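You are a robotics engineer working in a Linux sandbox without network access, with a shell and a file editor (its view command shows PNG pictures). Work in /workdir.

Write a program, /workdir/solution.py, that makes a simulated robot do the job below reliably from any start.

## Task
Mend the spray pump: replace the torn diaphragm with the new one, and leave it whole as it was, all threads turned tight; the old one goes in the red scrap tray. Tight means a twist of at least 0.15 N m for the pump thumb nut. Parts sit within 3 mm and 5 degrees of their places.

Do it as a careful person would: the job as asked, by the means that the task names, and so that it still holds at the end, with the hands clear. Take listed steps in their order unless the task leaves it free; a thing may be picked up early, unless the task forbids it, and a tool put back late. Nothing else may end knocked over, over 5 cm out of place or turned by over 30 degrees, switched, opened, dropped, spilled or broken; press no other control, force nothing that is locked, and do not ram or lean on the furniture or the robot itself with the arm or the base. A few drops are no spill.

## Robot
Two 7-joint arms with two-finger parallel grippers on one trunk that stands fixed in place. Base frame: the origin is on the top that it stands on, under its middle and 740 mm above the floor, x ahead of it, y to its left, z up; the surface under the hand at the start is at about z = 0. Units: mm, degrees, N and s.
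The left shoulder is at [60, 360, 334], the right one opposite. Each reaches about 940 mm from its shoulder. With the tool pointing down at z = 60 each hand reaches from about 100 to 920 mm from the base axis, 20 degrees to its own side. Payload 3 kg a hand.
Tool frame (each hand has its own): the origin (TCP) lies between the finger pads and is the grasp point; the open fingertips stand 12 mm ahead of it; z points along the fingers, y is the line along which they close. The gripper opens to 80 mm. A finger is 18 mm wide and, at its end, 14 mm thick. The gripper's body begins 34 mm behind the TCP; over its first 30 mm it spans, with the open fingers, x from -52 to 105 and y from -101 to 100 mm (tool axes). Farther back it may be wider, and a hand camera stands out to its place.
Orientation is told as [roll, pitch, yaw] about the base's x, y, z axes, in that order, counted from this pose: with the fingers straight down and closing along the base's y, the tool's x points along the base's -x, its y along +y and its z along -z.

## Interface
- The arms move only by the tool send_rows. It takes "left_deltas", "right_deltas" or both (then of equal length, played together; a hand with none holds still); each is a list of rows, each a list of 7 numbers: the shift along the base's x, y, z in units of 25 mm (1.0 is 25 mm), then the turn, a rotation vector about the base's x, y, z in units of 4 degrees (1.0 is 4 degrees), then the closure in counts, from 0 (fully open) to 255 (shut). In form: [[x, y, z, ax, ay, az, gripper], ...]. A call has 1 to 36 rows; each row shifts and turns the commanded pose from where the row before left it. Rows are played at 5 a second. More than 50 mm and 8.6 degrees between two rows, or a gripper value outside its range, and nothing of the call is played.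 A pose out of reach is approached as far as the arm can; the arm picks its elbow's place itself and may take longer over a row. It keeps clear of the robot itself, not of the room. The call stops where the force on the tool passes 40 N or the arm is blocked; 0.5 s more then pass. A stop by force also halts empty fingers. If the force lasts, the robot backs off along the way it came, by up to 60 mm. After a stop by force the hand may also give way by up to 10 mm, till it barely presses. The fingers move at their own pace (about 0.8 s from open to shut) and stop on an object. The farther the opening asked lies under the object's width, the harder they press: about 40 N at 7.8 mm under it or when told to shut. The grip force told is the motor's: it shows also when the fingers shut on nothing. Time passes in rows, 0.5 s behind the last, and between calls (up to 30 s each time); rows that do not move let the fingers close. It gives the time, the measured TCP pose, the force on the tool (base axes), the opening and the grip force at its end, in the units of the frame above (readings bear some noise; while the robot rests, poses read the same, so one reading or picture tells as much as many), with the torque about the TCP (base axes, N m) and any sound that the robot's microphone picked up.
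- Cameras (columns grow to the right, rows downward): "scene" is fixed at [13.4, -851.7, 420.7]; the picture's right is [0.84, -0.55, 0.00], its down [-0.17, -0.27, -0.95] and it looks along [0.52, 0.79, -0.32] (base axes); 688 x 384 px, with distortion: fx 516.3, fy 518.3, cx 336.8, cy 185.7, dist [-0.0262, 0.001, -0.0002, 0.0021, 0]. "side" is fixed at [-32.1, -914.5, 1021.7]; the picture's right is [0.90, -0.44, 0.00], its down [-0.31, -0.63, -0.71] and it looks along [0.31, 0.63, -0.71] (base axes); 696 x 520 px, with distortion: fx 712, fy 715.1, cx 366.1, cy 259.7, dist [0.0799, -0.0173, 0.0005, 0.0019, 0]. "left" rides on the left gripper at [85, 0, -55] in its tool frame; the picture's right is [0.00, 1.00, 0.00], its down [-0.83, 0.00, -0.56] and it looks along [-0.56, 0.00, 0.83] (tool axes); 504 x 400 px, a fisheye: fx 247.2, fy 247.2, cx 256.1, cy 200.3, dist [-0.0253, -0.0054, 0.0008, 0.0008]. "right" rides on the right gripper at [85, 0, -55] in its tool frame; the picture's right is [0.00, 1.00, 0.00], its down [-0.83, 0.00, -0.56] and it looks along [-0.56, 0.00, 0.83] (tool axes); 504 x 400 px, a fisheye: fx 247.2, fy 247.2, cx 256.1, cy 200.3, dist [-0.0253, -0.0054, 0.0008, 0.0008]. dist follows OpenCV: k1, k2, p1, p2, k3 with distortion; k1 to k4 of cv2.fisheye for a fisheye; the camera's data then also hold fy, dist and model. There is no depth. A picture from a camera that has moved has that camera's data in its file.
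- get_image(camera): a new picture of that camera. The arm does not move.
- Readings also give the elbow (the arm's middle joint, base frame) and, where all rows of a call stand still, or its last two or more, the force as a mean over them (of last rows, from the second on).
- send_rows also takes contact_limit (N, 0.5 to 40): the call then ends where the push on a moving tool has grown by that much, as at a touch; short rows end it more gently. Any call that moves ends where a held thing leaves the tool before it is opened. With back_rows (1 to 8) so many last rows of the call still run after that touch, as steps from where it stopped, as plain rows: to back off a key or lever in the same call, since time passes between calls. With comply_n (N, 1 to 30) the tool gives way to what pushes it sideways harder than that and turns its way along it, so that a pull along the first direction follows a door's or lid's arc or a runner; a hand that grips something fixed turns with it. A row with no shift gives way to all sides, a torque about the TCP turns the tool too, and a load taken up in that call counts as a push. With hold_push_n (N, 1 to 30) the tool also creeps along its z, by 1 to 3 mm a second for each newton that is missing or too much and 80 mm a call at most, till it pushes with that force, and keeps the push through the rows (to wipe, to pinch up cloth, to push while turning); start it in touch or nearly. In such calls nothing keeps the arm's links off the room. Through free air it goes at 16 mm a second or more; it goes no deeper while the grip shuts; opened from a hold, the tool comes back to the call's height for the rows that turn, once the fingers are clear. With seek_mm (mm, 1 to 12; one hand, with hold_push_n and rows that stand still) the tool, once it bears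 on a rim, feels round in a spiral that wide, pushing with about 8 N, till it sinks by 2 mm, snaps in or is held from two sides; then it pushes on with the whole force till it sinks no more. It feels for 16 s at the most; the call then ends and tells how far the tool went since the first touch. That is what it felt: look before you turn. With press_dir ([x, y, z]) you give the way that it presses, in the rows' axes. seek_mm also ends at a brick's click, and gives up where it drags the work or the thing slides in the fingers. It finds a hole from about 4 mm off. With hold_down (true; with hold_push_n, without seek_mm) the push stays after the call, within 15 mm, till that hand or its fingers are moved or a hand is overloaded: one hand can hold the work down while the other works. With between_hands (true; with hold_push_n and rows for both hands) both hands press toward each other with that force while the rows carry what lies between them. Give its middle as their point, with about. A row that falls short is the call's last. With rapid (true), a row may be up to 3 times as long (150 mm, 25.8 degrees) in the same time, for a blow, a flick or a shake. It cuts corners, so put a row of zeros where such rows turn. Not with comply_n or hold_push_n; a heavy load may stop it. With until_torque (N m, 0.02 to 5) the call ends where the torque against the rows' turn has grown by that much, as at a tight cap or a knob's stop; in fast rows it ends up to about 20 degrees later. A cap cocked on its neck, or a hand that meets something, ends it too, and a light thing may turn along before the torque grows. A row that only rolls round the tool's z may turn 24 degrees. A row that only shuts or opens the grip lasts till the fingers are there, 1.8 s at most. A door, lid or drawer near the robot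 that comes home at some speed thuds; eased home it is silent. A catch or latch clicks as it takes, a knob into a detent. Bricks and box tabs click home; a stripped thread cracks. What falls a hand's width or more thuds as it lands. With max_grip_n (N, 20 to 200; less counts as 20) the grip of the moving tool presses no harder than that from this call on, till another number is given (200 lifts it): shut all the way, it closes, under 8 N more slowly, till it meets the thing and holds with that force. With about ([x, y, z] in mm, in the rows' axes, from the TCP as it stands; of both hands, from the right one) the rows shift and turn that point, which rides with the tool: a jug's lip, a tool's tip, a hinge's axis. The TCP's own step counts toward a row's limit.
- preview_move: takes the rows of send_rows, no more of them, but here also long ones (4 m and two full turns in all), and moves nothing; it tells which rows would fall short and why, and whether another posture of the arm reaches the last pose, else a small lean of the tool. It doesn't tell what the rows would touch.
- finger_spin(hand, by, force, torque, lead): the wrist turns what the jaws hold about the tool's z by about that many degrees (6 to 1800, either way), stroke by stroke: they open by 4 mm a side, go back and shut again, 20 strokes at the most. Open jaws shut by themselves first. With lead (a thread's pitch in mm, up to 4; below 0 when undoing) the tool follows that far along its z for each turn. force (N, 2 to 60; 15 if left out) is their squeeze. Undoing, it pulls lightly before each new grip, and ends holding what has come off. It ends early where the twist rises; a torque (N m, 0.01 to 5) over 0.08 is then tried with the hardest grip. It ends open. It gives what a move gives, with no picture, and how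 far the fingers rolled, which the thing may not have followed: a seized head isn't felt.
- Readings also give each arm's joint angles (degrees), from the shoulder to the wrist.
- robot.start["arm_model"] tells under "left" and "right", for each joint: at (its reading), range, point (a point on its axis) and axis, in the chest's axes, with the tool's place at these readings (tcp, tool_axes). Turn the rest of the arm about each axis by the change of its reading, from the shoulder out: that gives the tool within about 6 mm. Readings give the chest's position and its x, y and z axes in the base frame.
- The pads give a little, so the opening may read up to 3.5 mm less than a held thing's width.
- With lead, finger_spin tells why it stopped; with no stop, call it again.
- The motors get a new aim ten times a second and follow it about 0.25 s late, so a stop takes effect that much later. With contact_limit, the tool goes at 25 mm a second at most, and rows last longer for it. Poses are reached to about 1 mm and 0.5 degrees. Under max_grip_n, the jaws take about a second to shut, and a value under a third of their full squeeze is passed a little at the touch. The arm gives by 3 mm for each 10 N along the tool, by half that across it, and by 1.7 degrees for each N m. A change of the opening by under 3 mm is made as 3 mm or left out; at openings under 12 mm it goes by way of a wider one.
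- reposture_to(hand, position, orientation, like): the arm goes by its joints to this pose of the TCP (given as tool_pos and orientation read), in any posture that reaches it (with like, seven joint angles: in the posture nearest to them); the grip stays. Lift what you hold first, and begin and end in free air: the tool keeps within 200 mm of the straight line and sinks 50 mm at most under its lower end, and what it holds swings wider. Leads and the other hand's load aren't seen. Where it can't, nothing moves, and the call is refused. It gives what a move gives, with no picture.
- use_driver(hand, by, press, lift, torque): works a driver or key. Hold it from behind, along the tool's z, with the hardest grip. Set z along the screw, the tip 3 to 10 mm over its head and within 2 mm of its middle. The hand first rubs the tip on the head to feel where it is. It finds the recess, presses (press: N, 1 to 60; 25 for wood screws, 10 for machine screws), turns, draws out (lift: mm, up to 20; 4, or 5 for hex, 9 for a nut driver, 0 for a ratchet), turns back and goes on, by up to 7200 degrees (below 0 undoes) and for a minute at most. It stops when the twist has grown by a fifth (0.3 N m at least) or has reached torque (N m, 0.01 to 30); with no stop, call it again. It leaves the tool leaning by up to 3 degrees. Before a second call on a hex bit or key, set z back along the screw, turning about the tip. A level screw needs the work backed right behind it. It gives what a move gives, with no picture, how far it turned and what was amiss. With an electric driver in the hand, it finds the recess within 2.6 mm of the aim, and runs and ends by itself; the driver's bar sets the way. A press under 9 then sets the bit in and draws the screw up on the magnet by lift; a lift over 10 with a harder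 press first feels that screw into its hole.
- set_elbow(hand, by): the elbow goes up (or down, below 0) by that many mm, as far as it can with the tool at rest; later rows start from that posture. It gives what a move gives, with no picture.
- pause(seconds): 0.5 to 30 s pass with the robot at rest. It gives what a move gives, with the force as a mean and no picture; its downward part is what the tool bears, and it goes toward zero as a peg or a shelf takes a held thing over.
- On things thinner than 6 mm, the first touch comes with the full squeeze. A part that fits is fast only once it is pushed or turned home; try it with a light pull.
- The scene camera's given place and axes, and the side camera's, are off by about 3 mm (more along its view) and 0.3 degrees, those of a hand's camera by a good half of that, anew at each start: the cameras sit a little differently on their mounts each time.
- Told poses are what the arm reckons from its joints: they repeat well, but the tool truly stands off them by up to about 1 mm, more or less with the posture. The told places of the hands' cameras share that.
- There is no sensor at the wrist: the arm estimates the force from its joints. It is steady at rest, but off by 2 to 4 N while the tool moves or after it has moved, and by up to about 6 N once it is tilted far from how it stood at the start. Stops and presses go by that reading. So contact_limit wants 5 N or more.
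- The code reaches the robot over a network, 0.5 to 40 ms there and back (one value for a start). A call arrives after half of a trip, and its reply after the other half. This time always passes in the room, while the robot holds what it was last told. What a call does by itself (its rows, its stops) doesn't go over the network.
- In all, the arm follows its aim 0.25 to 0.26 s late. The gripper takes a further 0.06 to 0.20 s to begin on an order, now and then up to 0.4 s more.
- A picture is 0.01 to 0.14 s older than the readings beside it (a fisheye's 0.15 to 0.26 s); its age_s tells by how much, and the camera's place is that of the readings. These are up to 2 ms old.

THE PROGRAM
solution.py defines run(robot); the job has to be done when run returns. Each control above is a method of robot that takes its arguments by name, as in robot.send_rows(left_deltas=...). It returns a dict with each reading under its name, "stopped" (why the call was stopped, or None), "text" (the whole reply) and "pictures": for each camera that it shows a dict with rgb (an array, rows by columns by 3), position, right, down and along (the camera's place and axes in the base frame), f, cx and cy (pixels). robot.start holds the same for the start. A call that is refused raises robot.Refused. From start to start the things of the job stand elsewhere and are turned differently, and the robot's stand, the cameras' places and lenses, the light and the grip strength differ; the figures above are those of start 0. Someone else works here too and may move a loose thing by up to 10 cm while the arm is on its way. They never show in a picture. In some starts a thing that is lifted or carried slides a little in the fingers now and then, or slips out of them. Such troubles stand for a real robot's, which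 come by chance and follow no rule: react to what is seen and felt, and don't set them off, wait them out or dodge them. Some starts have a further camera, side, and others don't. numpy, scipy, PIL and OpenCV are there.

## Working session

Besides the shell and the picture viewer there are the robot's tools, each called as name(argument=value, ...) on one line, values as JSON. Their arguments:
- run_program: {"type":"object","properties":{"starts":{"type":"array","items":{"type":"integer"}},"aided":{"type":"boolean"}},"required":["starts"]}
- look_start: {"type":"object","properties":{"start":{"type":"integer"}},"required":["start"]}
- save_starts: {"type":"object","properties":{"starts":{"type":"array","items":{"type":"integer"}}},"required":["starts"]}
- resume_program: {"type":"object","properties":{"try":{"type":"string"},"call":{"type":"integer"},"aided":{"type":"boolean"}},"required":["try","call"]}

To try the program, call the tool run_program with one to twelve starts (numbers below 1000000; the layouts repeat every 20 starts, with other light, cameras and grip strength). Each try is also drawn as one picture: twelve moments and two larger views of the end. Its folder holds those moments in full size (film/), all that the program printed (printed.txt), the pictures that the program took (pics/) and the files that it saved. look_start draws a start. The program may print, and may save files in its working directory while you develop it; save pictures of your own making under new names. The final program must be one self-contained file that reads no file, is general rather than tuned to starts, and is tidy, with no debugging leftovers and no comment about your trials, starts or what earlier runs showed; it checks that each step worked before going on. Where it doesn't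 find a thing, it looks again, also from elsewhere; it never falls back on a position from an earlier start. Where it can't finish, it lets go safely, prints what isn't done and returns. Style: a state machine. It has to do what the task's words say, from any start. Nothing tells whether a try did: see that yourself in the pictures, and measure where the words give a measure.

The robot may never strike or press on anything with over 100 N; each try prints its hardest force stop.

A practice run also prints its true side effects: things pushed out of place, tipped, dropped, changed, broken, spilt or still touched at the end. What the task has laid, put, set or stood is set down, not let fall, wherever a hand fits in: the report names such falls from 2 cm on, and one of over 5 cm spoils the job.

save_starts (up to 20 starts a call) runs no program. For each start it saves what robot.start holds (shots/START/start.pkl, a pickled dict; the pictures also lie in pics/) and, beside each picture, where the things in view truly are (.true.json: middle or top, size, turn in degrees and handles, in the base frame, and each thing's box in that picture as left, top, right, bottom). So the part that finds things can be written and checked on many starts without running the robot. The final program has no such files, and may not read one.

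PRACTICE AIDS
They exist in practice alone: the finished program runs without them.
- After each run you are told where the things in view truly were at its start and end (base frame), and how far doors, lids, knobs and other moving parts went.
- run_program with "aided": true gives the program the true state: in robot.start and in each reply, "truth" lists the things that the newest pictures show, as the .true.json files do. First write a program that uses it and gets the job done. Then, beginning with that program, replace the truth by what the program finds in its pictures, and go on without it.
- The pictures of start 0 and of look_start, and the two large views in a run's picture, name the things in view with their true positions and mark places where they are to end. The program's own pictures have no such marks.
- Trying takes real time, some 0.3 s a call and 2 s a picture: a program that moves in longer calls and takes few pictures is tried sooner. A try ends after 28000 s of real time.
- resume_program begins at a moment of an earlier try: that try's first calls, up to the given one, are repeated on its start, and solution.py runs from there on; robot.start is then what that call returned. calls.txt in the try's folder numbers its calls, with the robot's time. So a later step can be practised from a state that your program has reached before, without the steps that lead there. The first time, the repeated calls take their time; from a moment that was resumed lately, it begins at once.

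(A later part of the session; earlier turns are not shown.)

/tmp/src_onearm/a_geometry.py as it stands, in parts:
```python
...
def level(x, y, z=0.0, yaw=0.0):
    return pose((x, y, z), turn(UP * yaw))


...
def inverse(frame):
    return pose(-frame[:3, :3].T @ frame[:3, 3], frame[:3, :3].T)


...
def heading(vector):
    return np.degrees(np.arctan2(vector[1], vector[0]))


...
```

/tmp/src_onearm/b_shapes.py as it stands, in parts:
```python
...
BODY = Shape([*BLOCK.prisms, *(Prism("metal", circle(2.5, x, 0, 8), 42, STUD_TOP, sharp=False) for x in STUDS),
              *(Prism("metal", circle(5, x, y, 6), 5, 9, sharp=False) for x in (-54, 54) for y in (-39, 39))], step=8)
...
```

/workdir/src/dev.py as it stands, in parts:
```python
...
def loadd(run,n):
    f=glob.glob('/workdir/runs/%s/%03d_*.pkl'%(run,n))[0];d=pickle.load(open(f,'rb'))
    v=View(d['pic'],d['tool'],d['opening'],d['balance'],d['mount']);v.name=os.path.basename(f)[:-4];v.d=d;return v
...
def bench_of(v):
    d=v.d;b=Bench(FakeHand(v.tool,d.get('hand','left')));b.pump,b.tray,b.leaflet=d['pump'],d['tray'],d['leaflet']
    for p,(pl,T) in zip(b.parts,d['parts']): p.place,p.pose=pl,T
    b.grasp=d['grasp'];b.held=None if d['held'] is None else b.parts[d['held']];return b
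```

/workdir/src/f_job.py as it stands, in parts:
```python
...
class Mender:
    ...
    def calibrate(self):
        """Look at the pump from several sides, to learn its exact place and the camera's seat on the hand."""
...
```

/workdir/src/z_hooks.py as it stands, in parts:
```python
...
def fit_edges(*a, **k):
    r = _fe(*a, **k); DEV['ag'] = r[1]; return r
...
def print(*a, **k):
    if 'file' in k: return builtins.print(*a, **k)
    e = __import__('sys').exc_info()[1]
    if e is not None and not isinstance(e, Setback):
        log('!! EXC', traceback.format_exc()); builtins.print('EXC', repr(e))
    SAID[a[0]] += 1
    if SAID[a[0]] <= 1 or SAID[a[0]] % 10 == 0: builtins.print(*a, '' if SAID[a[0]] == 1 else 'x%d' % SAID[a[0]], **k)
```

```bash
cd /workdir/src; python3 - <<'EOF'
from dev import *
for run in ('034_start17','034_start18','034_start28','034_start29','034_start31','034_start32'):
    ns=[int(os.path.basename(f)[:3]) for f in glob.glob('/workdir/runs/%s/*calibrate.pkl'%run)]
    ref=loadd(run,max(ns)+1);vs=[loadd(run,n) for n in sorted(ns)];b=bench_of(ref);m0=vs[0].mount
    bl=[p.thing for p in b.parts if p.place=='pump']
    p,_=fit_edges(BODY,b.pump,vs,LEVEL/4,blockers=bl)
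    p,ag=fit_edges(BODY,level(*p[:2,3],0,heading(p[:3,0])),vs,(2,2,.01,.2,.2,1),blockers=bl,mount_spread=(3,3,4,.3,.3,.3))
    d=lambda m:np.r_[(inverse(ref.mount)@m)[:3,3],Rotation.from_matrix((inverse(ref.mount)@m)[:3,:3]).as_rotvec(degrees=True)]
    print(run,'%.2f'%ag,d(vs[0].mount),'nominal',d(m0))
EOF
```

```text
034_start17 0.97 [ 0.39  1.02 -0.05  0.24 -0.1  -0.02] nominal [ 0.39  2.58  1.22  0.29 -0.08 -0.09]
034_start18 0.91 [ 0.49  1.16  0.07  0.29 -0.11 -0.1 ] nominal [-0.1   1.59  1.54  0.34 -0.27 -0.13]
034_start28 0.86 [-0.42  1.01 -0.22  0.21  0.12 -0.04] nominal [-3.67  0.59  4.64  0.36  0.09  0.13]
034_start29 0.94 [ 0.25  0.7   0.03  0.17 -0.05 -0.09] nominal [-1.98  0.88  1.31  0.34 -0.13 -0.06]
034_start31 0.94 [ 0.64  0.36 -0.05  0.07 -0.16 -0.05] nominal [ 0.54  3.    1.52  0.42 -0.08 -0.06]
034_start32 0.90 [ 0.66  0.42  0.02  0.1  -0.14 -0.16] nominal [-0.48 -0.3   4.39  0.28 -0.2  -0.17]
```

```bash
cd /workdir/src; ls -la; wc -l *.py; cat build.sh; cat a_geometry.py b_shapes.py
```

```text
total 180
drwxr-xr-x 2 agent agent  4096 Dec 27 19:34 .
drwxr-xr-x 8 agent agent  4096 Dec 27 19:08 ..
-rw-r--r-- 1 agent agent 10705 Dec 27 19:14 a_geometry.py
-rw-r--r-- 1 agent agent  3593 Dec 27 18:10 b_shapes.py
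-rwxr-xr-x 1 agent agent   277 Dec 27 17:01 build.sh
-rw-r--r-- 1 agent agent 19065 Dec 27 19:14 c_vision.py
-rw-r--r-- 1 agent agent  8839 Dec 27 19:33 d_hand.py
-rw-r--r-- 1 agent agent  2776 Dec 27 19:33 dev.py
-rw-r--r-- 1 agent agent   855 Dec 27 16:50 dims.json
-rw-r--r-- 1 agent agent  3893 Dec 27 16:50 dims.py
-rw-r--r-- 1 agent agent 20851 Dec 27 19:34 e_bench.py
-rw-r--r-- 1 agent agent 24351 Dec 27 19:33 f_job.py
-rw-r--r-- 1 agent agent   202 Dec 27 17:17 show.py
-rw-r--r-- 1 agent agent   854 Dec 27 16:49 t1.py
-rw-r--r-- 1 agent agent  1191 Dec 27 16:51 t2.py
-rw-r--r-- 1 agent agent  1879 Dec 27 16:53 t3.py
-rw-r--r-- 1 agent agent   893 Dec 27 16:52 t4.py
-rw-r--r-- 1 agent agent  2142 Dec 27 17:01 t5.py
-rw-r--r-- 1 agent agent   526 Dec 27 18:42 t6.py
-rw-r--r-- 1 agent agent   551 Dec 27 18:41 t7.py
-rw-r--r-- 1 agent agent   193 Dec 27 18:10 t8.py
-rw-r--r-- 1 agent agent   217 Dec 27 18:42 t9.py
-rw-r--r-- 1 agent agent  1469 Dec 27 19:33 x_drop.txt
-rw-r--r-- 1 agent agent   996 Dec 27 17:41 x_exp1.txt
-rw-r--r-- 1 agent agent  5082 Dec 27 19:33 z_hooks.py
-rw-r--r-- 1 agent agent  2335 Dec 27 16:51 zz_shapes_param.py
   262 a_geometry.py
    64 b_shapes.py
   351 c_vision.py
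   199 d_hand.py
    40 dev.py
    63 dims.py
   363 e_bench.py
   529 f_job.py
     4 show.py
    11 t1.py
    17 t2.py
    23 t3.py
     9 t4.py
    34 t5.py
     7 t6.py
    11 t7.py
     4 t8.py
     8 t9.py
    79 z_hooks.py
    31 zz_shapes_param.py
  2109 total
#!/bin/bash
# build.sh [final | extra hook files]
cd /workdir/src
if [ "$1" = final ]; then cat [a-y]_*.py > ../solution.py; else cat [a-y]_*.py z_hooks.py "$@" > ../solution.py; fi
python3 -c "import ast;ast.parse(open('/workdir/solution.py').read())" && wc -l ../solution.py
"""Mend the spray pump: take it apart, swap the diaphragm, put it together and tighten its nuts.

Units are mm, degrees, N and s. A pose is a 4 x 4 matrix in the base frame. A part's own frame has
its origin under its middle, x along the pump's arrow and z up.
"""
import re
from contextlib import suppress
from functools import cache, cached_property
from itertools import islice, product

import cv2
import numpy as np
from scipy.spatial.transform import Rotation

UP = np.array([0.0, 0.0, 1.0])


# ---------------------------------------------------------------------------- poses

def turn(rotvec):
    return Rotation.from_rotvec(rotvec, degrees=True).as_matrix()


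def pose(place=(0, 0, 0), rotation=np.eye(3)):
    result = np.eye(4)
    result[:3, :3], result[:3, 3] = rotation, place
    return result


def level(x, y, z=0.0, yaw=0.0):
    return pose((x, y, z), turn(UP * yaw))


def apply(frame, points):
    return np.asarray(points, float) @ frame[:3, :3].T + frame[:3, 3]


def inverse(frame):
    return pose(-frame[:3, :3].T @ frame[:3, 3], frame[:3, :3].T)


def shifted(frame, shift):
    return pose(frame[:3, 3] + shift, frame[:3, :3])


def nudged(frame, six, pivot=(0, 0, 0)):
    """The pose shifted by six[:3] and turned by six[3:] about pivot, all in its own axes."""
    rotation = turn(six[3:])
    return frame @ pose(six[:3] + pivot - rotation @ pivot, rotation)


def unit(vectors):
    return vectors / np.maximum(np.linalg.norm(vectors, axis=-1, keepdims=True), 1e-9)


def wrap(angle, half=180.0):
    return (angle + half) % (2 * half) - half


def heading(vector):
    return np.degrees(np.arctan2(vector[1], vector[0]))


def angle_between(a, b):
    return np.degrees(np.arctan2(np.linalg.norm(np.cross(a, b)), np.dot(a, b)))


def tilt(frame):
    return angle_between(frame[:3, 2], UP)


def swing(start, end):
    """The rotation vector of the shortest turn from one direction to another."""
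    return unit(np.cross(start, end)) * angle_between(start, end)


def gap(a, b):
    """The distance between two poses as seen from above."""
    return np.linalg.norm(a[:2, 3] - b[:2, 3])


# ---------------------------------------------------------------------------- shapes

def circle(radius, x=0.0, y=0.0, sides=20):
    angles = np.arange(sides) * 2 * np.pi / sides
    return np.c_[x + radius * np.cos(angles), y + radius * np.sin(angles)]


def rectangle(x0, x1, y0, y1):
    return np.array([[x0, y0], [x1, y0], [x1, y1], [x0, y1]], float)


def rounded(length, width, radius, steps=4):
    """A rectangle with round corners; with one step they are cut straight."""
    corners = []
    for k, (sx, sy) in enumerate(((1, 1), (-1, 1), (-1, -1), (1, -1))):
        angles = (k + np.arange(steps + 1) / steps) * np.pi / 2
        corners.append(np.c_[sx * (length / 2 - radius) + radius * np.cos(angles),
                             sy * (width / 2 - radius) + radius * np.sin(angles)])
    return np.vstack(corners)


class Prism:
    """A convex outline raised from low to high. Without height it is a mark on a face that looks up (or down)."""

    def __init__(self, colour, outline, low, high=None, frame=np.eye(4), facing=1, sharp=True):
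        self.colour, self.outline, self.frame = colour, np.asarray(outline, float), frame
        self.low, self.high = low, low if high is None else high
        self.solid, self.facing, self.sharp = high is not None, facing, sharp
        sides = np.roll(self.outline, -1, 0) - self.outline
        self.lengths = np.linalg.norm(sides, axis=1)
        self.along = np.c_[unit(sides), np.zeros(len(sides))]
        self.outward = np.cross(self.along, UP)
        self.offsets = (self.outward[:, :2] * self.outline).sum(1)

    def moved(self, frame):
        return Prism(self.colour, self.outline, self.low, self.high if self.solid else None,
                     frame @ self.frame, self.facing, self.sharp)

    @cached_property
    def planes(self):
        normals = np.vstack([self.outward, UP, -UP]) @ self.frame[:3, :3].T
        return normals, np.r_[self.offsets, self.high, -self.low] + normals @ self.frame[:3, 3]

    def corners(self):
        return apply(self.frame, [(x, y, z) for x, y in self.outline for z in (self.low, self.high)])

    def distance(self, points):
        normals, offsets = self.planes
        return (points @ normals.T - offsets).max(-1)

    def blocks(self, points, rays):
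        """Whether it stands between each point and that point plus its ray."""
        normals, offsets = self.planes
        room, rate = offsets - 0.15 - points @ normals.T, rays @ normals.T
        reach = room / np.where(np.abs(rate) < 1e-9, 1e-9, rate)
        enter = np.where(rate <= -1e-9, reach, 0).max(-1)
        leave = np.where(rate > -1e-9, reach, 1).min(-1)
        return np.maximum(enter, 0) < np.minimum(leave, 1)

    def rim(self, step):
        """Evenly spaced points of the outline, and the side that each lies on."""
        ends = np.cumsum(self.lengths)
        count = max(12, round(ends[-1] / step))
        way = (np.arange(count) + 0.5) * ends[-1] / count
        side = np.searchsorted(ends, way)
        return self.outline[side] + self.along[side, :2] * (way - ends[side] + self.lengths[side])[:, None], side

    def levels(self, step):
        count = max(1, round((self.high - self.low) / step))
        return self.low + (np.arange(count) + 0.5) * (self.high - self.low) / count

    def skin(self, step):
        """Rows of point, normal and area that cover its faces."""
        low, high = self.outline.min(0), self.outline.max(0)
        counts = np.maximum(3, np.round((high - low) / step)).astype(int)
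        cell = (high - low) / counts
        grid = low + (np.indices(counts).reshape(2, -1).T + 0.5) * cell
        grid = grid[(grid @ self.outward[:, :2].T <= self.offsets).all(1)]
        faces = ((self.high, 1), (self.low, -1)) if self.solid else ((self.low, self.facing),)
        rows = [(*xy, z, 0, 0, way, cell.prod()) for z, way in faces for xy in grid]
        if self.solid:
            points, side = self.rim(step)
            levels = self.levels(step)
            area = self.lengths.sum() * (self.high - self.low) / len(points) / len(levels)
            rows += [(*xy, z, *self.outward[k], area) for z in levels for xy, k in zip(points, side)]
        rows = np.array(rows)
        return np.c_[apply(self.frame, rows[:, :3]), rows[:, 3:6] @ self.frame[:3, :3].T, rows[:, 6]]

    def edges(self, step):
        """Rows of point, tangent and the normals of the two faces that meet there."""
        points, side = self.rim(step)
        faces = ((self.high, 1), (self.low, -1)) if self.solid else ((self.low, self.facing),)
        rows = [((*xy, z), self.along[k], UP * way, self.outward[k])
                for z, way in faces for xy, k in zip(points, side)]
        if self.solid:
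            rows += [((*xy, z), UP, self.outward[k - 1], self.outward[k])
                     for z in self.levels(step) for k, xy in enumerate(self.outline)]
        rows = np.array(rows) @ self.frame[:3, :3].T
        rows[:, 0] += self.frame[:3, 3]
        return rows


def directions(count):
    """Directions spread evenly over the sphere."""
    z = 1 - (2 * np.arange(count) + 1) / count
    angles = np.arange(count) * np.pi * (3 - np.sqrt(5))
    return np.c_[np.sqrt(1 - z * z) * np.cos(angles), np.sqrt(1 - z * z) * np.sin(angles), z]


SIGHTS = directions(150)


class Shape:
    """A thing made of prisms; step is the spacing of the points that stand for its faces."""

    def __init__(self, prisms, step=6.0):
        self.prisms, self.step = list(prisms), step
        self.solids = [prism for prism in self.prisms if prism.solid]
        self.corners = np.vstack([prism.corners() for prism in self.solids])
        self.low, self.high = self.corners.min(0), self.corners.max(0)
        self.middle = (self.low + self.high) / 2
        self.radius = np.linalg.norm(self.corners - self.middle, axis=1).max()

    def at(self, frame):
        return [prism.moved(frame) for prism in self.prisms]

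    def distance(self, points):
        return np.min([prism.distance(points) for prism in self.solids], 0)

    def hides(self, points, rays):
        return np.any([prism.blocks(points, rays) for prism in self.solids], 0)

    def lowest(self, frame):
        return apply(frame, self.corners)[:, 2].min()

    @cached_property
    def wire(self):
        """Points along the edges of its solids."""
        return np.vstack([self.corners, *(prism.edges(self.step)[:, 0] for prism in self.solids)])

    @cached_property
    def skin(self):
        """Surface points, their colours, and the area that each shows toward every one of SIGHTS."""
        marks = [prism for prism in self.prisms if not prism.solid]
        rows, colours = [], []
        for prism in self.prisms:
            own = prism.skin(self.step)
            keep = self.distance(own[:, :3] + 0.3 * own[:, 3:6]) > 0
            for mark in marks if prism.solid else ():
                keep &= mark.distance(own[:, :3]) > 0.01
            rows.append(own[keep])
            colours += [prism.colour] * keep.sum()
        rows = np.vstack(rows)
        points = rows[:, :3]
        shown = np.maximum(SIGHTS @ rows[:, 3:6].T, 0) * rows[:, 6]
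        for areas, sight in zip(shown, SIGHTS):
            areas[self.hides(points, np.broadcast_to(sight * 1000, points.shape))] = 0
        return points, np.array(colours), shown.astype(np.float32)

    @cached_property
    def edges(self):
        """Edge points as in Prism.edges, their colours, and whether each belongs to a mark."""
        parts = [(prism, prism.edges(min(self.step / 2, 2.5))) for prism in self.prisms if prism.sharp]
        return (np.vstack([rows for _, rows in parts]),
                np.concatenate([[prism.colour] * len(rows) for prism, rows in parts]),
                np.concatenate([[not prism.solid] * len(rows) for prism, rows in parts]))


def clearance(shape, frame, things, enough=50.0):
    """The least room between a shape and some (shape, pose) pairs; more than enough is not told."""
    least = enough
    for other, place in things:
        relative = inverse(place) @ frame
        if np.linalg.norm(apply(relative, shape.middle) - other.middle) < shape.radius + other.radius + least:
            for solids, points in ((other, apply(relative, shape.wire)), (shape, apply(inverse(relative), other.wire))):
                near = np.maximum(solids.low - points, points - solids.high).max(1) < max(least, 0)
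                if near.any():
                    least = min(least, solids.distance(points[near]).min())
            if least <= -5:
                break
    return least


# ---------------------------------------------------------------------------- the things of the job

STUDS = (-38.0, 38.0)
STUD_TOP = 73.0
OUTLINE = rounded(98, 54, 13.1, 1)
SIDEWAYS = pose(rotation=turn((-90, 0, 0)))
LENGTHWAYS = pose(rotation=np.array([[0, 0, 1], [1, 0, 0], [0, 1, 0]]))


def bores(radius, places, top):
    return [Prism("hole", circle(radius, x), z, facing=way) for x in places for z, way in ((top, 1), (0, -1))]


def diaphragm(colour):
    return Shape([Prism(colour, OUTLINE, 0, 3), Prism("metal", circle(7.3), 3, 13), *bores(3.1, STUDS, 3)])


NEW, TORN = diaphragm("blue"), diaphragm("brown")
NUT = Shape([Prism("red", circle(6.2), 0, 17.5), Prism("red", circle(10.75, sides=24), 17.5, 27),
             *bores(2.6, [0], 27)], step=3)
VALVE = Shape([Prism("white", OUTLINE, 0, 12), *bores(3.1, STUDS, 12), *bores(9.4, [0], 12),
               *(Prism(colour, circle(6.7, x, y), 12) for colour, x in (("orange", -21), ("green", 21))
                 for y in (-11, 11))])
HEAD = Shape([Prism("black", OUTLINE, 0, 6), Prism("black", rounded(45, 48, 7), 6, 20, sharp=False),
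              Prism("red", [(-6.2, -8.3), (10.4, 0), (-6.2, 8.3)], 20), *bores(3.1, STUDS, 6),
              *(Prism("black", circle(3.7, x, -13, 12), 20, 39.8, SIDEWAYS) for x in (-11, 11))])
BLOCK = Shape([Prism("slate", rounded(129.6, 99.6, 8.5), 0, 5), Prism("metal", OUTLINE, 5, 42, sharp=False),
               Prism("black", circle(16.5, 0, -22.2), 27, 87.5, SIDEWAYS)], step=8)
BODY = Shape([*BLOCK.prisms, *(Prism("metal", circle(2.5, x, 0, 8), 42, STUD_TOP, sharp=False) for x in STUDS),
              *(Prism("metal", circle(5, x, y, 6), 5, 9, sharp=False) for x in (-54, 54) for y in (-39, 39))], step=8)
TRAY = Shape([Prism("red", rounded(170, 120, 12), 0, 22)], step=12)
TRAY_FLOOR = 4.0
TRAY_WALLS = Shape([Prism("red", rectangle(-85, 85, -60, 60), 0, TRAY_FLOOR),
                    *(Prism("red", rectangle(x, x + 7, -60, 60), 0, 22) for x in (-85, 78)),
                    *(Prism("red", rectangle(-85, 85, y, y + 7), 0, 22) for y in (-60, 53))], step=8)
LEAFLET = Shape([Prism("paper", [(-96, 0), (96, 0), (36, 265)], -210, 210, LENGTHWAYS)], step=20)
PUMP = Shape([*BODY.prisms, *VALVE.at(level(0, 0, 45)), *HEAD.at(level(0, 0, 57)),
              *(prism for x in STUDS for prism in NUT.at(level(x, 0, 63)))], step=7)


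# ---------------------------------------------------------------------------- the robot's own shapes

DOWN = np.diag([-1.0, 1.0, -1.0])
FINGERTIP = 12.5
STAND = Shape([Prism("black", circle(55, sides=12), 0, 600),
               *(Prism("white", circle(85, 60, y, 12), 0, 330) for y in (-360, 360))], step=20)
KNUCKLE = Shape([Prism("white", circle(66, sides=12), -62, 62)], step=20)
PALM = Shape([Prism("white", rectangle(-24, 24, -102, 102), -106, -34),
              Prism("black", rectangle(20, 108, -20, 20), -100, -46),
              Prism("black", rectangle(-53, -20, -18, 18), -86, -42),
              Prism("white", circle(92, sides=12), -147, -106),
              Prism("white", circle(48, sides=12), -270, -147)], step=12)


@cache
def fingers(opening):
    """Both fingers at an opening in whole millimetres, in the tool frame."""
    pad = [(0, -5), (15, -5), (14, FINGERTIP), (0, FINGERTIP)]
    link = [(7, -5), (11, -35), (28, -35), (27, -20), (15, -5)]
    frames = [pose((0, side * opening / 2, 0), np.array([[0, side, 0], [0, 0, 1], [side, 0, 0]]).T) for side in (1, -1)]
    return Shape([Prism("black", outline, -half, half, frame)
                  for frame in frames for outline, half in ((pad, 9), (link, 10.5))], step=3)
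```

```bash
cd /workdir/src; cat c_vision.py
```

```text
# ---------------------------------------------------------------------------- seeing

EVIDENCE = dict(red=(2, 0.5), orange=(4, 0.5), green=(4, 0.5), brown=(2, 0.5), blue=(2, 0.5), slate=(1.5, 0.5),
                black=(0.8, 0.4), white=(0.8, 0.35), paper=(2, 0.5), metal=(0, 0), hole=(0, 0))


def ramp(values, low, high):
    return np.clip((values - low) / (high - low), 0, 1)


class View:
    """One picture of a hand camera. The camera's mount (its pose on the tool) and its colour balance are
    taken from the picture unless they are given."""

    def __init__(self, picture, tool, opening, balance=None, mount=None):
        self.lens = picture
        self.tool, self.fingers = tool, fingers(round(opening))
        if mount is None:
            axes = Rotation.from_matrix(np.c_[picture["right"], picture["down"], picture["along"]]).as_matrix()
            mount = inverse(tool) @ pose(picture["position"], axes)
        self.mount = mount
        self.height, self.width = picture["rgb"].shape[:2]
        raw = picture["rgb"].astype(np.float32)
        if balance is None:
            ratios = np.median((raw / (raw[..., 1:2] + 0.01))[self.open_field & (raw[..., 1] > 40)], 0)
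            balance = 1 / ratios
        self.balance = balance
        self.rgb = raw * balance.astype(np.float32)

    @property
    def camera(self):
        return self.tool @ self.mount

    @property
    def eye(self):
        return self.camera[:3, 3]

    def pixels(self, local):
        """Where points given in the camera's axes appear."""
        lens, k = self.lens, self.lens["dist"]
        across = np.hypot(local[..., 0], local[..., 1]) + 1e-9
        angle = np.arctan2(across, local[..., 2])
        square = np.minimum(angle * angle, 2.5)
        scale = angle * (1 + square * (k[0] + square * (k[1] + square * (k[2] + square * k[3])))) / across
        return np.stack([lens["cx"] + lens["f"] * scale * local[..., 0],
                         lens["cy"] + lens["fy"] * scale * local[..., 1]], -1)

    def project(self, points):
        return self.pixels(apply(inverse(self.camera), points))

    def rays(self, pixels):
        """The directions, in the base frame, in which these pixels look."""
        lens, k = self.lens, self.lens["dist"]
        flat = (np.asarray(pixels, float) - (lens["cx"], lens["cy"])) / (lens["f"], lens["fy"])
        bent = angle = np.linalg.norm(flat, axis=-1, keepdims=True)
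        for _ in range(5):
            square = angle * angle
            angle = bent / (1 + square * (k[0] + square * (k[1] + square * (k[2] + square * k[3]))))
        return np.concatenate([unit(flat) * np.sin(angle), np.cos(angle)], -1) @ self.camera[:3, :3].T

    def ground(self, pixels, z=0.0):
        """Where these pixels look at the level z."""
        rays = self.rays(pixels)
        return self.eye + rays * (z - self.eye[2]) / np.minimum(rays[..., 2:], -1e-3)

    def outline_mask(self, prisms):
        """The pixels that these prisms cover."""
        rays = 2000 * self.rays(self.grid[1::3, 1::3])
        mask = np.zeros(rays.shape[:2], bool)
        for prism in prisms:
            mask |= prism.blocks(self.eye, rays)
        mask = cv2.resize(mask.astype(np.uint8), (self.width, self.height), interpolation=cv2.INTER_NEAREST)
        return cv2.dilate(mask, np.ones((3, 3))) > 0

    @cached_property
    def grid(self):
        return np.indices((self.width, self.height)).T

    @cached_property
    def field(self):
        """The pixels inside the lens's circle that the gripper's body leaves free."""
        rays = self.rays(self.grid) @ self.tool[:3, :3]
        inside = np.linalg.norm(self.grid - (self.lens["cx"], self.lens["cy"]), axis=-1) < 0.48 * self.width
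        inside[[0, -1]] = inside[:, [0, -1]] = False
        return inside & (rays[..., 2] > -0.37 * rays[..., 0])

    @cached_property
    def open_field(self):
        covered = cv2.dilate(self.outline_mask(self.fingers.at(self.tool)).astype(np.uint8), np.ones((5, 5)))
        return self.field & (covered == 0)

    @cached_property
    def features(self):
        """Red and blue against green, and the brightness against the table's, all as logarithms."""
        logs = np.log(cv2.GaussianBlur(self.rgb, (0, 0), 0.7) + 5)
        red, blue, light = logs[..., 0] - logs[..., 1], logs[..., 2] - logs[..., 1], logs.mean(-1)
        x, y = np.moveaxis(self.grid / (self.width, self.height) - 0.5, -1, 0)
        terms = np.stack([np.ones_like(x), x, y, x * x, x * y, y * y], -1)
        grey = self.open_field & (np.hypot(red, blue) < 0.07) & (self.grid % 4 == 0).all(-1)
        samples, weights = light[grey], np.zeros(6)
        weights[0] = np.median(samples) if len(samples) else np.median(light)
        for width in (0.35, 0.25, 0.18, 0.18):
            near = terms[grey][np.abs(samples - terms[grey] @ weights) < width]
            misfit = samples[np.abs(samples - terms[grey] @ weights) < width] - near @ weights
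            weights += np.linalg.solve(near.T @ near + np.eye(6), near.T @ misfit)
        return red, blue, light - (terms @ weights).astype(np.float32)

    @cached_property
    def colours(self):
        """For each colour of the things, how well every pixel matches it, from 0 to 1."""
        red, blue, light = self.features
        strength, hue = np.hypot(red, blue), np.degrees(np.arctan2(blue, red))

        def tint(centre, width, low, high):
            return ramp(np.abs(wrap(hue - centre)), width + 5, width - 5) * ramp(strength, low, high)
        grey = ramp(strength, 0.22, 0.12)
        paper = ramp(strength, 0.25, 0.15) * ramp(cv2.blur(red - blue, (5, 5)) + 0.2 * light, 0.03, 0.11)
        printed = cv2.morphologyEx(paper, cv2.MORPH_CLOSE, np.ones((61, 61), np.uint8))
        half = np.full_like(light, 0.5)
        return dict(red=tint(-2, 26, 0.25, 0.5), orange=tint(-43, 14, 0.4, 0.6), green=tint(-140, 25, 0.2, 0.4),
                    brown=tint(-62, 22, 0.12, 0.22) * ramp(strength, 0.8, 0.6), blue=tint(158, 22, 0.25, 0.4),
                    slate=tint(155, 35, 0.05, 0.12) * ramp(strength, 0.5, 0.35),
                    black=grey * ramp(light, -0.15, -0.55), white=grey * ramp(light, -0.05, 0.25),
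                    paper=np.maximum(paper, 0.6 * printed), metal=half * grey, hole=half)

    def evidence(self, colour, ignored):
        """How much each pixel speaks for (above 0) or against a thing of that colour."""
        weight, doubt = EVIDENCE[colour]
        return (weight * (self.colours[colour] - doubt) * (self.open_field & ~ignored)).astype(np.float32)

    @staticmethod
    def sample(image, pixels):
        flat = pixels.reshape(-1, pixels.shape[-2], 2).astype(np.float32)
        values = cv2.remap(image, flat[..., 0], flat[..., 1], cv2.INTER_LINEAR)
        return values.reshape(pixels.shape[:-1] + image.shape[2:])


def edge_matches(shape, frame, view, reach, blockers=()):
    """Where the picture shows the shape's edges: its points, their normals in the picture, the pixels found,
    and how many points were looked for."""
    rows, colours, is_mark = shape.edges
    sight = apply(inverse(frame), view.eye) - rows[:, 0]
    facing = np.einsum("nkj,nj->nk", rows[:, 2:], unit(sight))
    keep = np.where(is_mark, facing[:, 0] > 0.25, facing[:, 0] * facing[:, 1] < 0)
    rows, colours, is_mark, sight = rows[keep], colours[keep], is_mark[keep], sight[keep]
    outward = np.where(is_mark[:, None], rows[:, 3], rows[:, 2] + rows[:, 3])
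    beside = rows[:, 0] + 0.8 * outward
    keep = ~shape.hides(rows[:, 0], sight)
    keep &= is_mark | ~(shape.hides(beside, sight) | shape.hides(beside, -sight) & (colours == "black"))
    points = apply(frame, rows[:, 0])
    for other, place in (*blockers, (view.fingers, view.tool)):
        local = apply(inverse(place), points)
        keep &= ~other.hides(local, apply(inverse(place), view.eye) - local)
    pixels = view.project(points)
    keep &= view.sample(view.field.astype(np.float32), pixels[None])[0] > 0.99 if len(points) else False
    rows, colours, outward, pixels = rows[keep], colours[keep], outward[keep], pixels[keep]
    if not len(rows):
        return np.zeros((0, 3)), np.zeros((0, 2)), np.zeros((0, 2)), 0
    along = unit(view.project(apply(frame, rows[:, 0] + 0.1 * rows[:, 1])) - pixels)
    normals = np.c_[along[:, 1], -along[:, 0]]
    normals *= np.sign(((view.project(apply(frame, rows[:, 0] + 0.1 * outward)) - pixels) * normals).sum(1))[:, None]

    steps = np.arange(-reach - 2, reach + 2.1, 0.5)
    lines = pixels[:, None] + steps[:, None] * normals[:, None]
    profile = np.mean([view.sample(view.rgb, lines + side * along[:, None]) for side in (-1, 0, 1)], 0)
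    change = profile[:, 6:-2] - profile[:, 2:-6]
    slope = np.linalg.norm(profile[:, 5:-3] - profile[:, 3:-5] + change / 2, axis=-1)
    likely = np.ones_like(slope)
    for colour in set(colours):
        own = colours == colour
        if colour in ("black", "hole"):
            likely[own] = np.where(change[own].sum(-1) > 0, 1, 0.3)
        elif colour == "white":
            likely[own] = np.where(change[own].sum(-1) < 0, 1, 0.5)
        elif colour != "metal":
            match = view.sample(view.colours[colour], lines[own])
            likely[own] = np.clip(match[:, :-8] - match[:, 8:], 0.02, 1)
    steps = steps[4:-4]
    peak = np.zeros_like(slope, bool)
    peak[:, 1:-1] = (slope[:, 1:-1] > slope[:, :-2]) & (slope[:, 1:-1] >= slope[:, 2:])
    merit = peak * np.sqrt(slope) * likely * np.exp(-0.5 * (steps / (0.7 * reach)) ** 2)
    best, each = merit.argmax(1).clip(1, len(steps) - 2), np.arange(len(rows))
    before, at, after = (slope[each, best + k] for k in (-1, 0, 1))
    offsets = steps[best] + 0.25 * (before - after) / np.minimum(before - 2 * at + after, -1e-6)
    found = (merit[each, best] > 0) & (at * likely[each, best] > 8)
    return rows[found, 0], normals[found], (pixels + offsets[:, None] * normals)[found], len(rows)


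class Matcher:
    """Rates poses of a shape by the colours that some views show there; known things are left out."""

    def __init__(self, shape, views, known=()):
        self.shape, self.views = shape, views
        self.points, colours, self.shown = shape.skin
        self.colours, self.layer = np.unique(colours, return_inverse=True)
        self.ignored = [view.outline_mask([prism for other, frame in known for prism in other.at(frame)])
                        for view in views]
        self.atlases = [np.vstack([view.evidence(colour, ignored) for colour in self.colours])
                        for view, ignored in zip(views, self.ignored)]

    def scores(self, frames, atlases=None):
        total = np.zeros(len(frames))
        for view, atlas in zip(self.views, atlases or self.atlases):
            for first in range(0, len(frames), 400):
                local = (inverse(view.camera) @ frames[first:first + 400]).astype(np.float32)
                points = self.points.astype(np.float32) @ local[:, :3, :3].transpose(0, 2, 1) + local[:, None, :3, 3]
                eyes = -np.einsum("mji,mj->mi", local[:, :3, :3], local[:, :3, 3]) - self.shape.middle
                areas = self.shown[(eyes @ SIGHTS.T).argmax(1)] / np.maximum((points * points).sum(-1), 1600)
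                pixels = np.clip(view.pixels(points), 0, (view.width - 1, view.height - 1))
                pixels[..., 1] += self.layer * view.height
                total[first:first + 400] += (view.sample(atlas, pixels) * areas).sum(1) * view.lens["f"] ** 2
        return total

    def quality(self, frame):
        """The pose's score as a share of the best that it could have."""
        ideal = [np.vstack([(view.open_field & ~ignored) * np.float32(EVIDENCE[colour][0] * (1 - EVIDENCE[colour][1]))
                            for colour in self.colours]) for view, ignored in zip(self.views, self.ignored)]
        return self.scores(frame[None])[0] / max(self.scores(frame[None], ideal)[0], 40)

    def seeds(self, colours, heights):
        """Points at these heights behind the larger patches of these colours."""
        found = []
        for view, ignored in zip(self.views, self.ignored):
            patches = (sum(view.colours[colour] for colour in colours) > 0.5) & view.open_field & ~ignored
            _, _, stats, centres = cv2.connectedComponentsWithStats(patches.astype(np.uint8))
            for k in 1 + np.argsort(-stats[1:, cv2.CC_STAT_AREA])[:12]:
                if stats[k, cv2.CC_STAT_AREA] >= 8:
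                    found += [view.ground(centres[k], z) for z in heights]
        found = np.array(found).reshape(-1, 3)
        return found[np.linalg.norm(found[:, :2], axis=1) < 1000]

    def climb(self, frames, spread, axes=np.eye(3), rivals=6, rounds=10):
        """Improve the best of these poses by ever smaller random changes along the given axes."""
        random = np.random.default_rng(0)
        scores, leaders = self.scores(frames), []
        for k in np.argsort(-scores):
            if all(np.abs(apply(frames[k] - frames[j], self.shape.corners)).max() > 0.6 * self.shape.radius
                   for j in leaders):
                leaders.append(k)
            if len(leaders) == rivals:
                break
        best, middle = frames[leaders], np.r_[self.shape.middle, 1]
        for k in range(rounds):
            trials = np.repeat(best, 40, 0)
            six = random.normal(size=(len(trials), 6)) * spread * 0.12 ** (k / rounds)
            six[::40] = 0
            centres = (trials @ middle)[:, :3] + six[:, :3] @ axes.T
            trials[:, :3, :3] = turn(six[:, 3:] @ axes.T) @ trials[:, :3, :3]
            trials[:, :3, 3] = centres - trials[:, :3, :3] @ middle[:3]
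            lowest = (trials[:, 2, :3] @ self.shape.corners.T).min(1) + trials[:, 2, 3]
            trials[:, 2, 3] -= np.minimum(lowest, 0)
            scores = self.scores(trials).reshape(-1, 40)
            best = trials[np.arange(len(best)) * 40 + scores.argmax(1)]
        return best[np.argsort(-scores.max(1))]


def fit_edges(shape, frame, views, spread, axes=None, blockers=(), mount_spread=None):
    """Lay the shape's edges on those in the views. The pose may change by about spread, along and about the
    given axes; with mount_spread the views' mount is fitted too. Gives the pose and the share of edge points
    that agree with it."""
    axes = frame if axes is None else axes
    spread = np.r_[spread, [] if mount_spread is None else mount_spread]
    change, agreeing, mount = np.zeros(len(spread)), 0.0, views[0].mount

    def place(values):
        if mount_spread is not None:
            for view in views:
                view.mount = nudged(mount, values[6:])
        return nudged(axes, values[:6]) @ inverse(axes) @ frame

    for reach in (6, 4, 3, 2.5, 2.5):
        matches = [edge_matches(shape, place(change), view, reach, blockers) for view in views]
        if sum(len(match[0]) for match in matches) < 10:
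            return frame, 0.0

        def misses(values):
            placed = place(values)
            return np.concatenate([((view.project(apply(placed, points)) - pixels) * normals).sum(1)
                                   for view, (points, normals, pixels, _) in zip(views, matches)])
        start = misses(change)
        slopes = np.array([misses(change + step) - start for step in np.eye(len(change)) * 1e-3]).T * 1e3
        step = np.zeros(len(change))
        for _ in range(5):
            weights = 0.5 / (1 + ((start + slopes @ step) / (0.25 * reach)) ** 2)
            step = np.linalg.solve(slopes.T @ (slopes * weights[:, None]) + np.diag(spread ** -2.0),
                                   -slopes.T @ (weights * start) - change / spread ** 2)
        change = change + step
        agreeing = (np.abs(misses(change)) < 1).sum() / sum(match[3] for match in matches)
    return place(change), agreeing


LEVEL = np.array([8, 8, 0.5, 0.3, 0.3, 10])
SLIGHT = np.array([1.5, 1.5, 1.5, 3, 3, 3])
SEATED = np.array([2, 2, 3, 3, 3, 3.0])
ANYHOW = np.array([8, 8, 8, 15, 15, 15.0])
GRIPPED = np.array([4, 0.7, 4, 2, 8, 4])


def best_fit(shape, frames, views, spread, axes=None, blockers=()):
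    """The best edge fit from these poses; the first stands unless another is clearly better."""
    fits = [fit_edges(shape, frame, views, spread, axes, blockers) for frame in frames]
    if not fits:
        return None, 0.0
    return fits[np.argmax([agreeing + 0.03 * (k == 0) for k, (_, agreeing) in enumerate(fits)])]


def find_level(matcher, colours, blockers=(), z=0.0, frames=None):
    """Where the matcher's shape stands upright at the level z, and how well its edges agree there."""
    shape = matcher.shape
    if frames is None:
        frames = [level(*seed[:2], z, yaw) for seed in matcher.seeds(colours, [z + shape.middle[2]])
                  for yaw in range(0, 360, 15)]
    if not len(frames):
        return None, 0.0
    step = 0.2 * shape.radius
    rivals = matcher.climb(np.array(frames), np.array([step, step, 0, 0, 0, 10]))
    rivals = [frame for frame in rivals if matcher.quality(frame) > 0.15][:4]
    return best_fit(shape, rivals, matcher.views, LEVEL, blockers=blockers)


def find_anyhow(matcher, colours, blockers, may_rest):
    """Where the matcher's shape lies in whatever way, and how well its edges agree there."""
    shape, views = matcher.shape, matcher.views
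    seeds = matcher.seeds(colours, np.arange(5, 90, 8))
    if not len(seeds):
        return None, 0.0
    support = np.zeros(len(seeds))
    for view, ignored in zip(views, matcher.ignored):
        size = max(3, round(0.5 * shape.radius * view.lens["f"] / view.eye[2]))
        patch = cv2.blur(np.max([view.evidence(colour, ignored) for colour in colours], 0), (size, size))
        support += view.sample(patch, view.project(seeds)[None])[0]
    centres = []
    for seed in seeds[np.argsort(-support + 0.002 * seeds[:, 2])]:
        if len(centres) < 8 and all(np.linalg.norm(seed - other) > 0.35 * shape.radius for other in centres):
            centres.append(seed)
    ups = np.vstack([UP, (0.01, 0, -1), directions(40)])
    turns = [turn(swing(UP, up)) @ turn(UP * yaw) for up in ups for yaw in range(0, 360, 30)]
    frames = np.array([pose(centre - rotation @ shape.middle, rotation) for centre in centres for rotation in turns])
    spread = np.r_[np.full(3, 0.17 * shape.radius), 14, 14, 14]
    rivals = matcher.climb(frames, spread, rivals=14, rounds=16)
    flipped = [nudged(frame, np.r_[0, 0, 0, 180 * axis], shape.middle) for frame in rivals[:5] for axis in np.eye(3)]
    rivals = matcher.climb(np.array([*rivals, *flipped]), spread / 2, rivals=20)
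    fits = [fit_edges(shape, fit_edges(shape, frame, views, ANYHOW, blockers=blockers)[0], views, ANYHOW,
                      blockers=blockers) for frame in rivals[:8]]
    fits = [(frame, agreeing) for frame, agreeing in fits if may_rest(frame) and matcher.quality(frame) > 0.1]
    if not fits:
        return None, 0.0
    scores = matcher.scores(np.array([frame for frame, _ in fits]))
    return fits[np.argmax(scores / scores.max() + [agreeing for _, agreeing in fits])]
```

```bash
cd /workdir/src; cat d_hand.py
```

```text
# ---------------------------------------------------------------------------- moving

GRIP_FORCE, SOFT_GRIP_FORCE = 40, 20
UPPER_ARM, FOREARM = 327, 393
OUT_OF_REACH = "out of reach"


class Setback(Exception):
    """A step did not work out."""


class Snag(Setback):
    """A setback that the other arm, coming from elsewhere, may be spared."""


def halted(why):
    return (Snag if why == OUT_OF_REACH else Setback)("the arm stopped: " + why)


def tool_pose(place, yaw, lean=(0, 0, 0)):
    """The tool pointing down, turned by yaw and then leaned by a rotation vector."""
    return pose(place, turn(lean) @ turn(UP * yaw) @ DOWN)


def backed(tool, distance):
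    return shifted(tool, -distance * tool[:3, 2])


class Hand:
    """One arm. Its aim is held as seven numbers: place, lean and a yaw that runs on as the wrist does."""

    def __init__(self, robot, name):
        self.robot, self.name, self.side = robot, name, 1 if name == "left" else -1
        self.shoulder = np.array([60.0, 360.0 * self.side, 334.0])
        self.reading, self.closure = robot.start, 0.0
        self.balance = self.mount = None
        self.aim_at_reading()

    @property
    def measured(self):
        rotation = Rotation.from_euler("xyz", self.reading[self.name + "_orientation"], degrees=True).as_matrix()
        return pose(self.reading[self.name + "_tool_pos"], rotation @ DOWN)

    @property
    def opening(self):
        return self.reading[self.name + "_opening"]

    @property
    def joints(self):
        return self.reading[self.name + "_joint angles"]

    @property
    def tool(self):
        return self.frame(self.aim)

    @staticmethod
    def frame(numbers):
        return tool_pose(numbers[:3], numbers[6], numbers[3:6])

    def easy_yaw(self, place):
        """The yaw that leaves the wrist in the middle of its range there."""
        return heading(np.asarray(place)[:2] - self.shoulder[:2]) - 45

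    def numbers(self, tool, roll=0.0):
        lean = swing(UP, -tool[:3, 2])
        near = self.easy_yaw(tool[:3, 3]) + roll
        return np.r_[tool[:3, 3], lean, near + wrap(heading(turn(-lean) @ -tool[:3, 0]) - near)]

    def twist(self, tool):
        """How far this pose takes the wrist from the middle of its range."""
        return abs(self.numbers(tool)[6] - self.easy_yaw(tool[:3, 3]))

    def knuckle(self, tool):
        """About where the wrist's middle is at this pose."""
        inward = unit((self.shoulder - tool[:3, 3] + 207 * tool[:3, 2]) * (1, 1, 0))
        return tool[:3, 3] - 207 * tool[:3, 2] + 88 * turn(swing(UP, -tool[:3, 2])) @ inward

    def may_reach(self, tool, spare=0.0):
        span = np.linalg.norm(self.knuckle(tool) - self.shoulder)
        return 210 + spare < span < 712 - spare and self.twist(tool) < 135 - spare / 2

    def may_overturn(self, tool):
        """Whether the tool leans and points nearly along the forearm, where the wrist is apt to turn over."""
        reach = self.knuckle(tool) - self.shoulder
        span = np.linalg.norm(reach)
        forearm = np.arcsin(reach[2] / span) - np.arccos(min(1, (span ** 2 + FOREARM ** 2 - UPPER_ARM ** 2)
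                                                             / (2 * FOREARM * span)))
        pitch = np.arctan2(tool[2, 2], tool[:3, 2] @ unit(reach * (1, 1, 0)))
        return angle_between(tool[:3, 2], -UP) > 10 and np.degrees(forearm - pitch) < 30

    def aim_at_reading(self):
        self.aim = self.numbers(self.measured, self.joints[6] + 45)
        self.samples = 1

    def rows(self, start, end, count):
        rows, before = [], start
        for k in range(1, count + 1):
            after = start + (end - start) * k / count
            after[:3] = start[:3] + np.round(after[:3] - start[:3], 1)
            spin = Rotation.from_matrix(self.frame(after)[:3, :3] @ self.frame(before)[:3, :3].T)
            rows.append([*map(float, (after - before)[:3] / 25), *map(float, spin.as_rotvec(degrees=True) / 4),
                         self.closure])
            before = after
        return rows

    def reaches(self, tools):
        """Whether the robot itself finds the way through these poses in reach."""
        points = [self.aim, *map(self.numbers, tools)]
        rows = [row for start, end in zip(points, points[1:])
                for row in self.rows(start, end, 1 + int(np.linalg.norm((end - start)[3:]) / 60))]
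        try:
            return "fall short" not in self.robot.preview_move(**{self.name + "_deltas": rows})["text"]
        except self.robot.Refused:
            return False

    def send(self, rows, **limits):
        self.reading = self.robot.send_rows(**{self.name + "_deltas": rows}, **limits)
        return self.reading["stopped"] or (OUT_OF_REACH if OUT_OF_REACH in self.reading["text"] else None)

    def try_move(self, tool, step=30.0, **limits):
        """Go straight to a pose. Gives why the arm stopped short of it, or None."""
        end = self.numbers(tool)
        change = end - self.aim
        way, lean = np.linalg.norm(change[:3]), np.linalg.norm(change[3:6])
        if way < 0.05 and lean + abs(change[6]) < 0.02:
            return None
        only_rolls = way < 1 and lean < 0.01 and np.linalg.norm(end[3:6]) < 0.5
        count = int(np.ceil(max(way / step, (lean + abs(change[6])) / (23.5 if only_rolls else 8))))
        rows = self.rows(self.aim, end, count)
        for first in range(0, count, 36):
            stopped = self.send(rows[first:first + 36], **limits)
            if stopped:
                if "as much as was asked" in stopped and lean + abs(change[6]) < 0.02:
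                    along = change[:3] / way
                    self.aim[:3] += along * (along @ (self.measured[:3, 3] - self.aim[:3]))
                else:
                    self.aim_at_reading()
                return stopped
        self.aim = np.r_[self.aim[:3] + np.round(change[:3], 1), end[3:]]
        if way > 5 and not limits:
            self.correct_aim()
        return None

    def correct_aim(self):
        """Rows are relative, so the aim held here drifts from the robot's own: draw it toward the readings."""
        error = self.numbers(self.measured) - self.aim
        error[6] = wrap(error[6])
        astray = np.linalg.norm(error[:3]) > 2 or np.linalg.norm(error[3:]) > 1.2
        self.samples = 1 if astray else min(self.samples + 1, 10)
        self.aim += error / self.samples

    def move(self, tool, step=30.0, **limits):
        stopped = self.try_move(tool, step, **limits)
        if stopped:
            raise halted(stopped)

    def plumb(self, place):
        return tool_pose(place, self.easy_yaw(place))

    def unwind(self):
        """If the wrist has turned over, work the hand up into free air and bring the arm back to its usual posture."""
        for _ in range(6):
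            if abs(self.joints[4]) < 100:
                return
            outward = unit((self.aim[:3] - self.shoulder) * (1, 1, 0))
            for change in (np.r_[UP * 30, 0, 0, 0, 0], np.r_[0, 0, 0, 0, 0, 0, -0.6 * (self.joints[6] + 45)],
                           np.r_[UP * 10, np.cross(outward, UP) * 12, 0]):
                self.send(self.rows(self.aim, self.aim + change, 4 + int(abs(change[6]) / 8)))
                self.aim_at_reading()
            if self.aim[2] > 145:
                place = np.r_[self.aim[:2], max(self.aim[2], 300)]
                with suppress(self.robot.Refused):
                    self.reading = self.robot.reposture_to(
                        hand=self.name, position=place.tolist(), orientation=[0, 0, float(self.easy_yaw(place))],
                        like=[-self.side * float(heading(outward)), 0, 0, 130, 0, 50, -45])
                    self.aim_at_reading()

    def jaws(self, opening, force=GRIP_FORCE):
        self.closure = float(np.clip((80 - opening) / 80 * 255, 0, 255))
        if self.send([[0.0] * 6 + [self.closure]], max_grip_n=force):
            self.aim_at_reading()

    def look(self):
        """A view from the hand's camera. The camera lags, so the arm has to come to rest first."""
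        self.reading = self.robot.pause(seconds=0.5)
        picture = self.robot.get_image(camera=self.name)["pictures"][self.name]
        view = View(picture, self.measured, self.opening, self.balance, self.mount)
        self.balance, self.mount = view.balance, view.mount
        return view

    def spin(self, **how):
        """Turn what is between the jaws with the wrist. Gives how far it rolled, and why it stopped."""
        self.reading = self.robot.finger_spin(hand=self.name, **how)
        self.aim_at_reading()
        self.closure = float(np.clip((80 - self.opening) / 80 * 255, 0, 255))
        rolled = re.search(r"fingers rolled: *-?([\d.]+)", self.reading["text"])
        return float(rolled[1]) if rolled else 0.0, self.reading["stopped"] or ""
```

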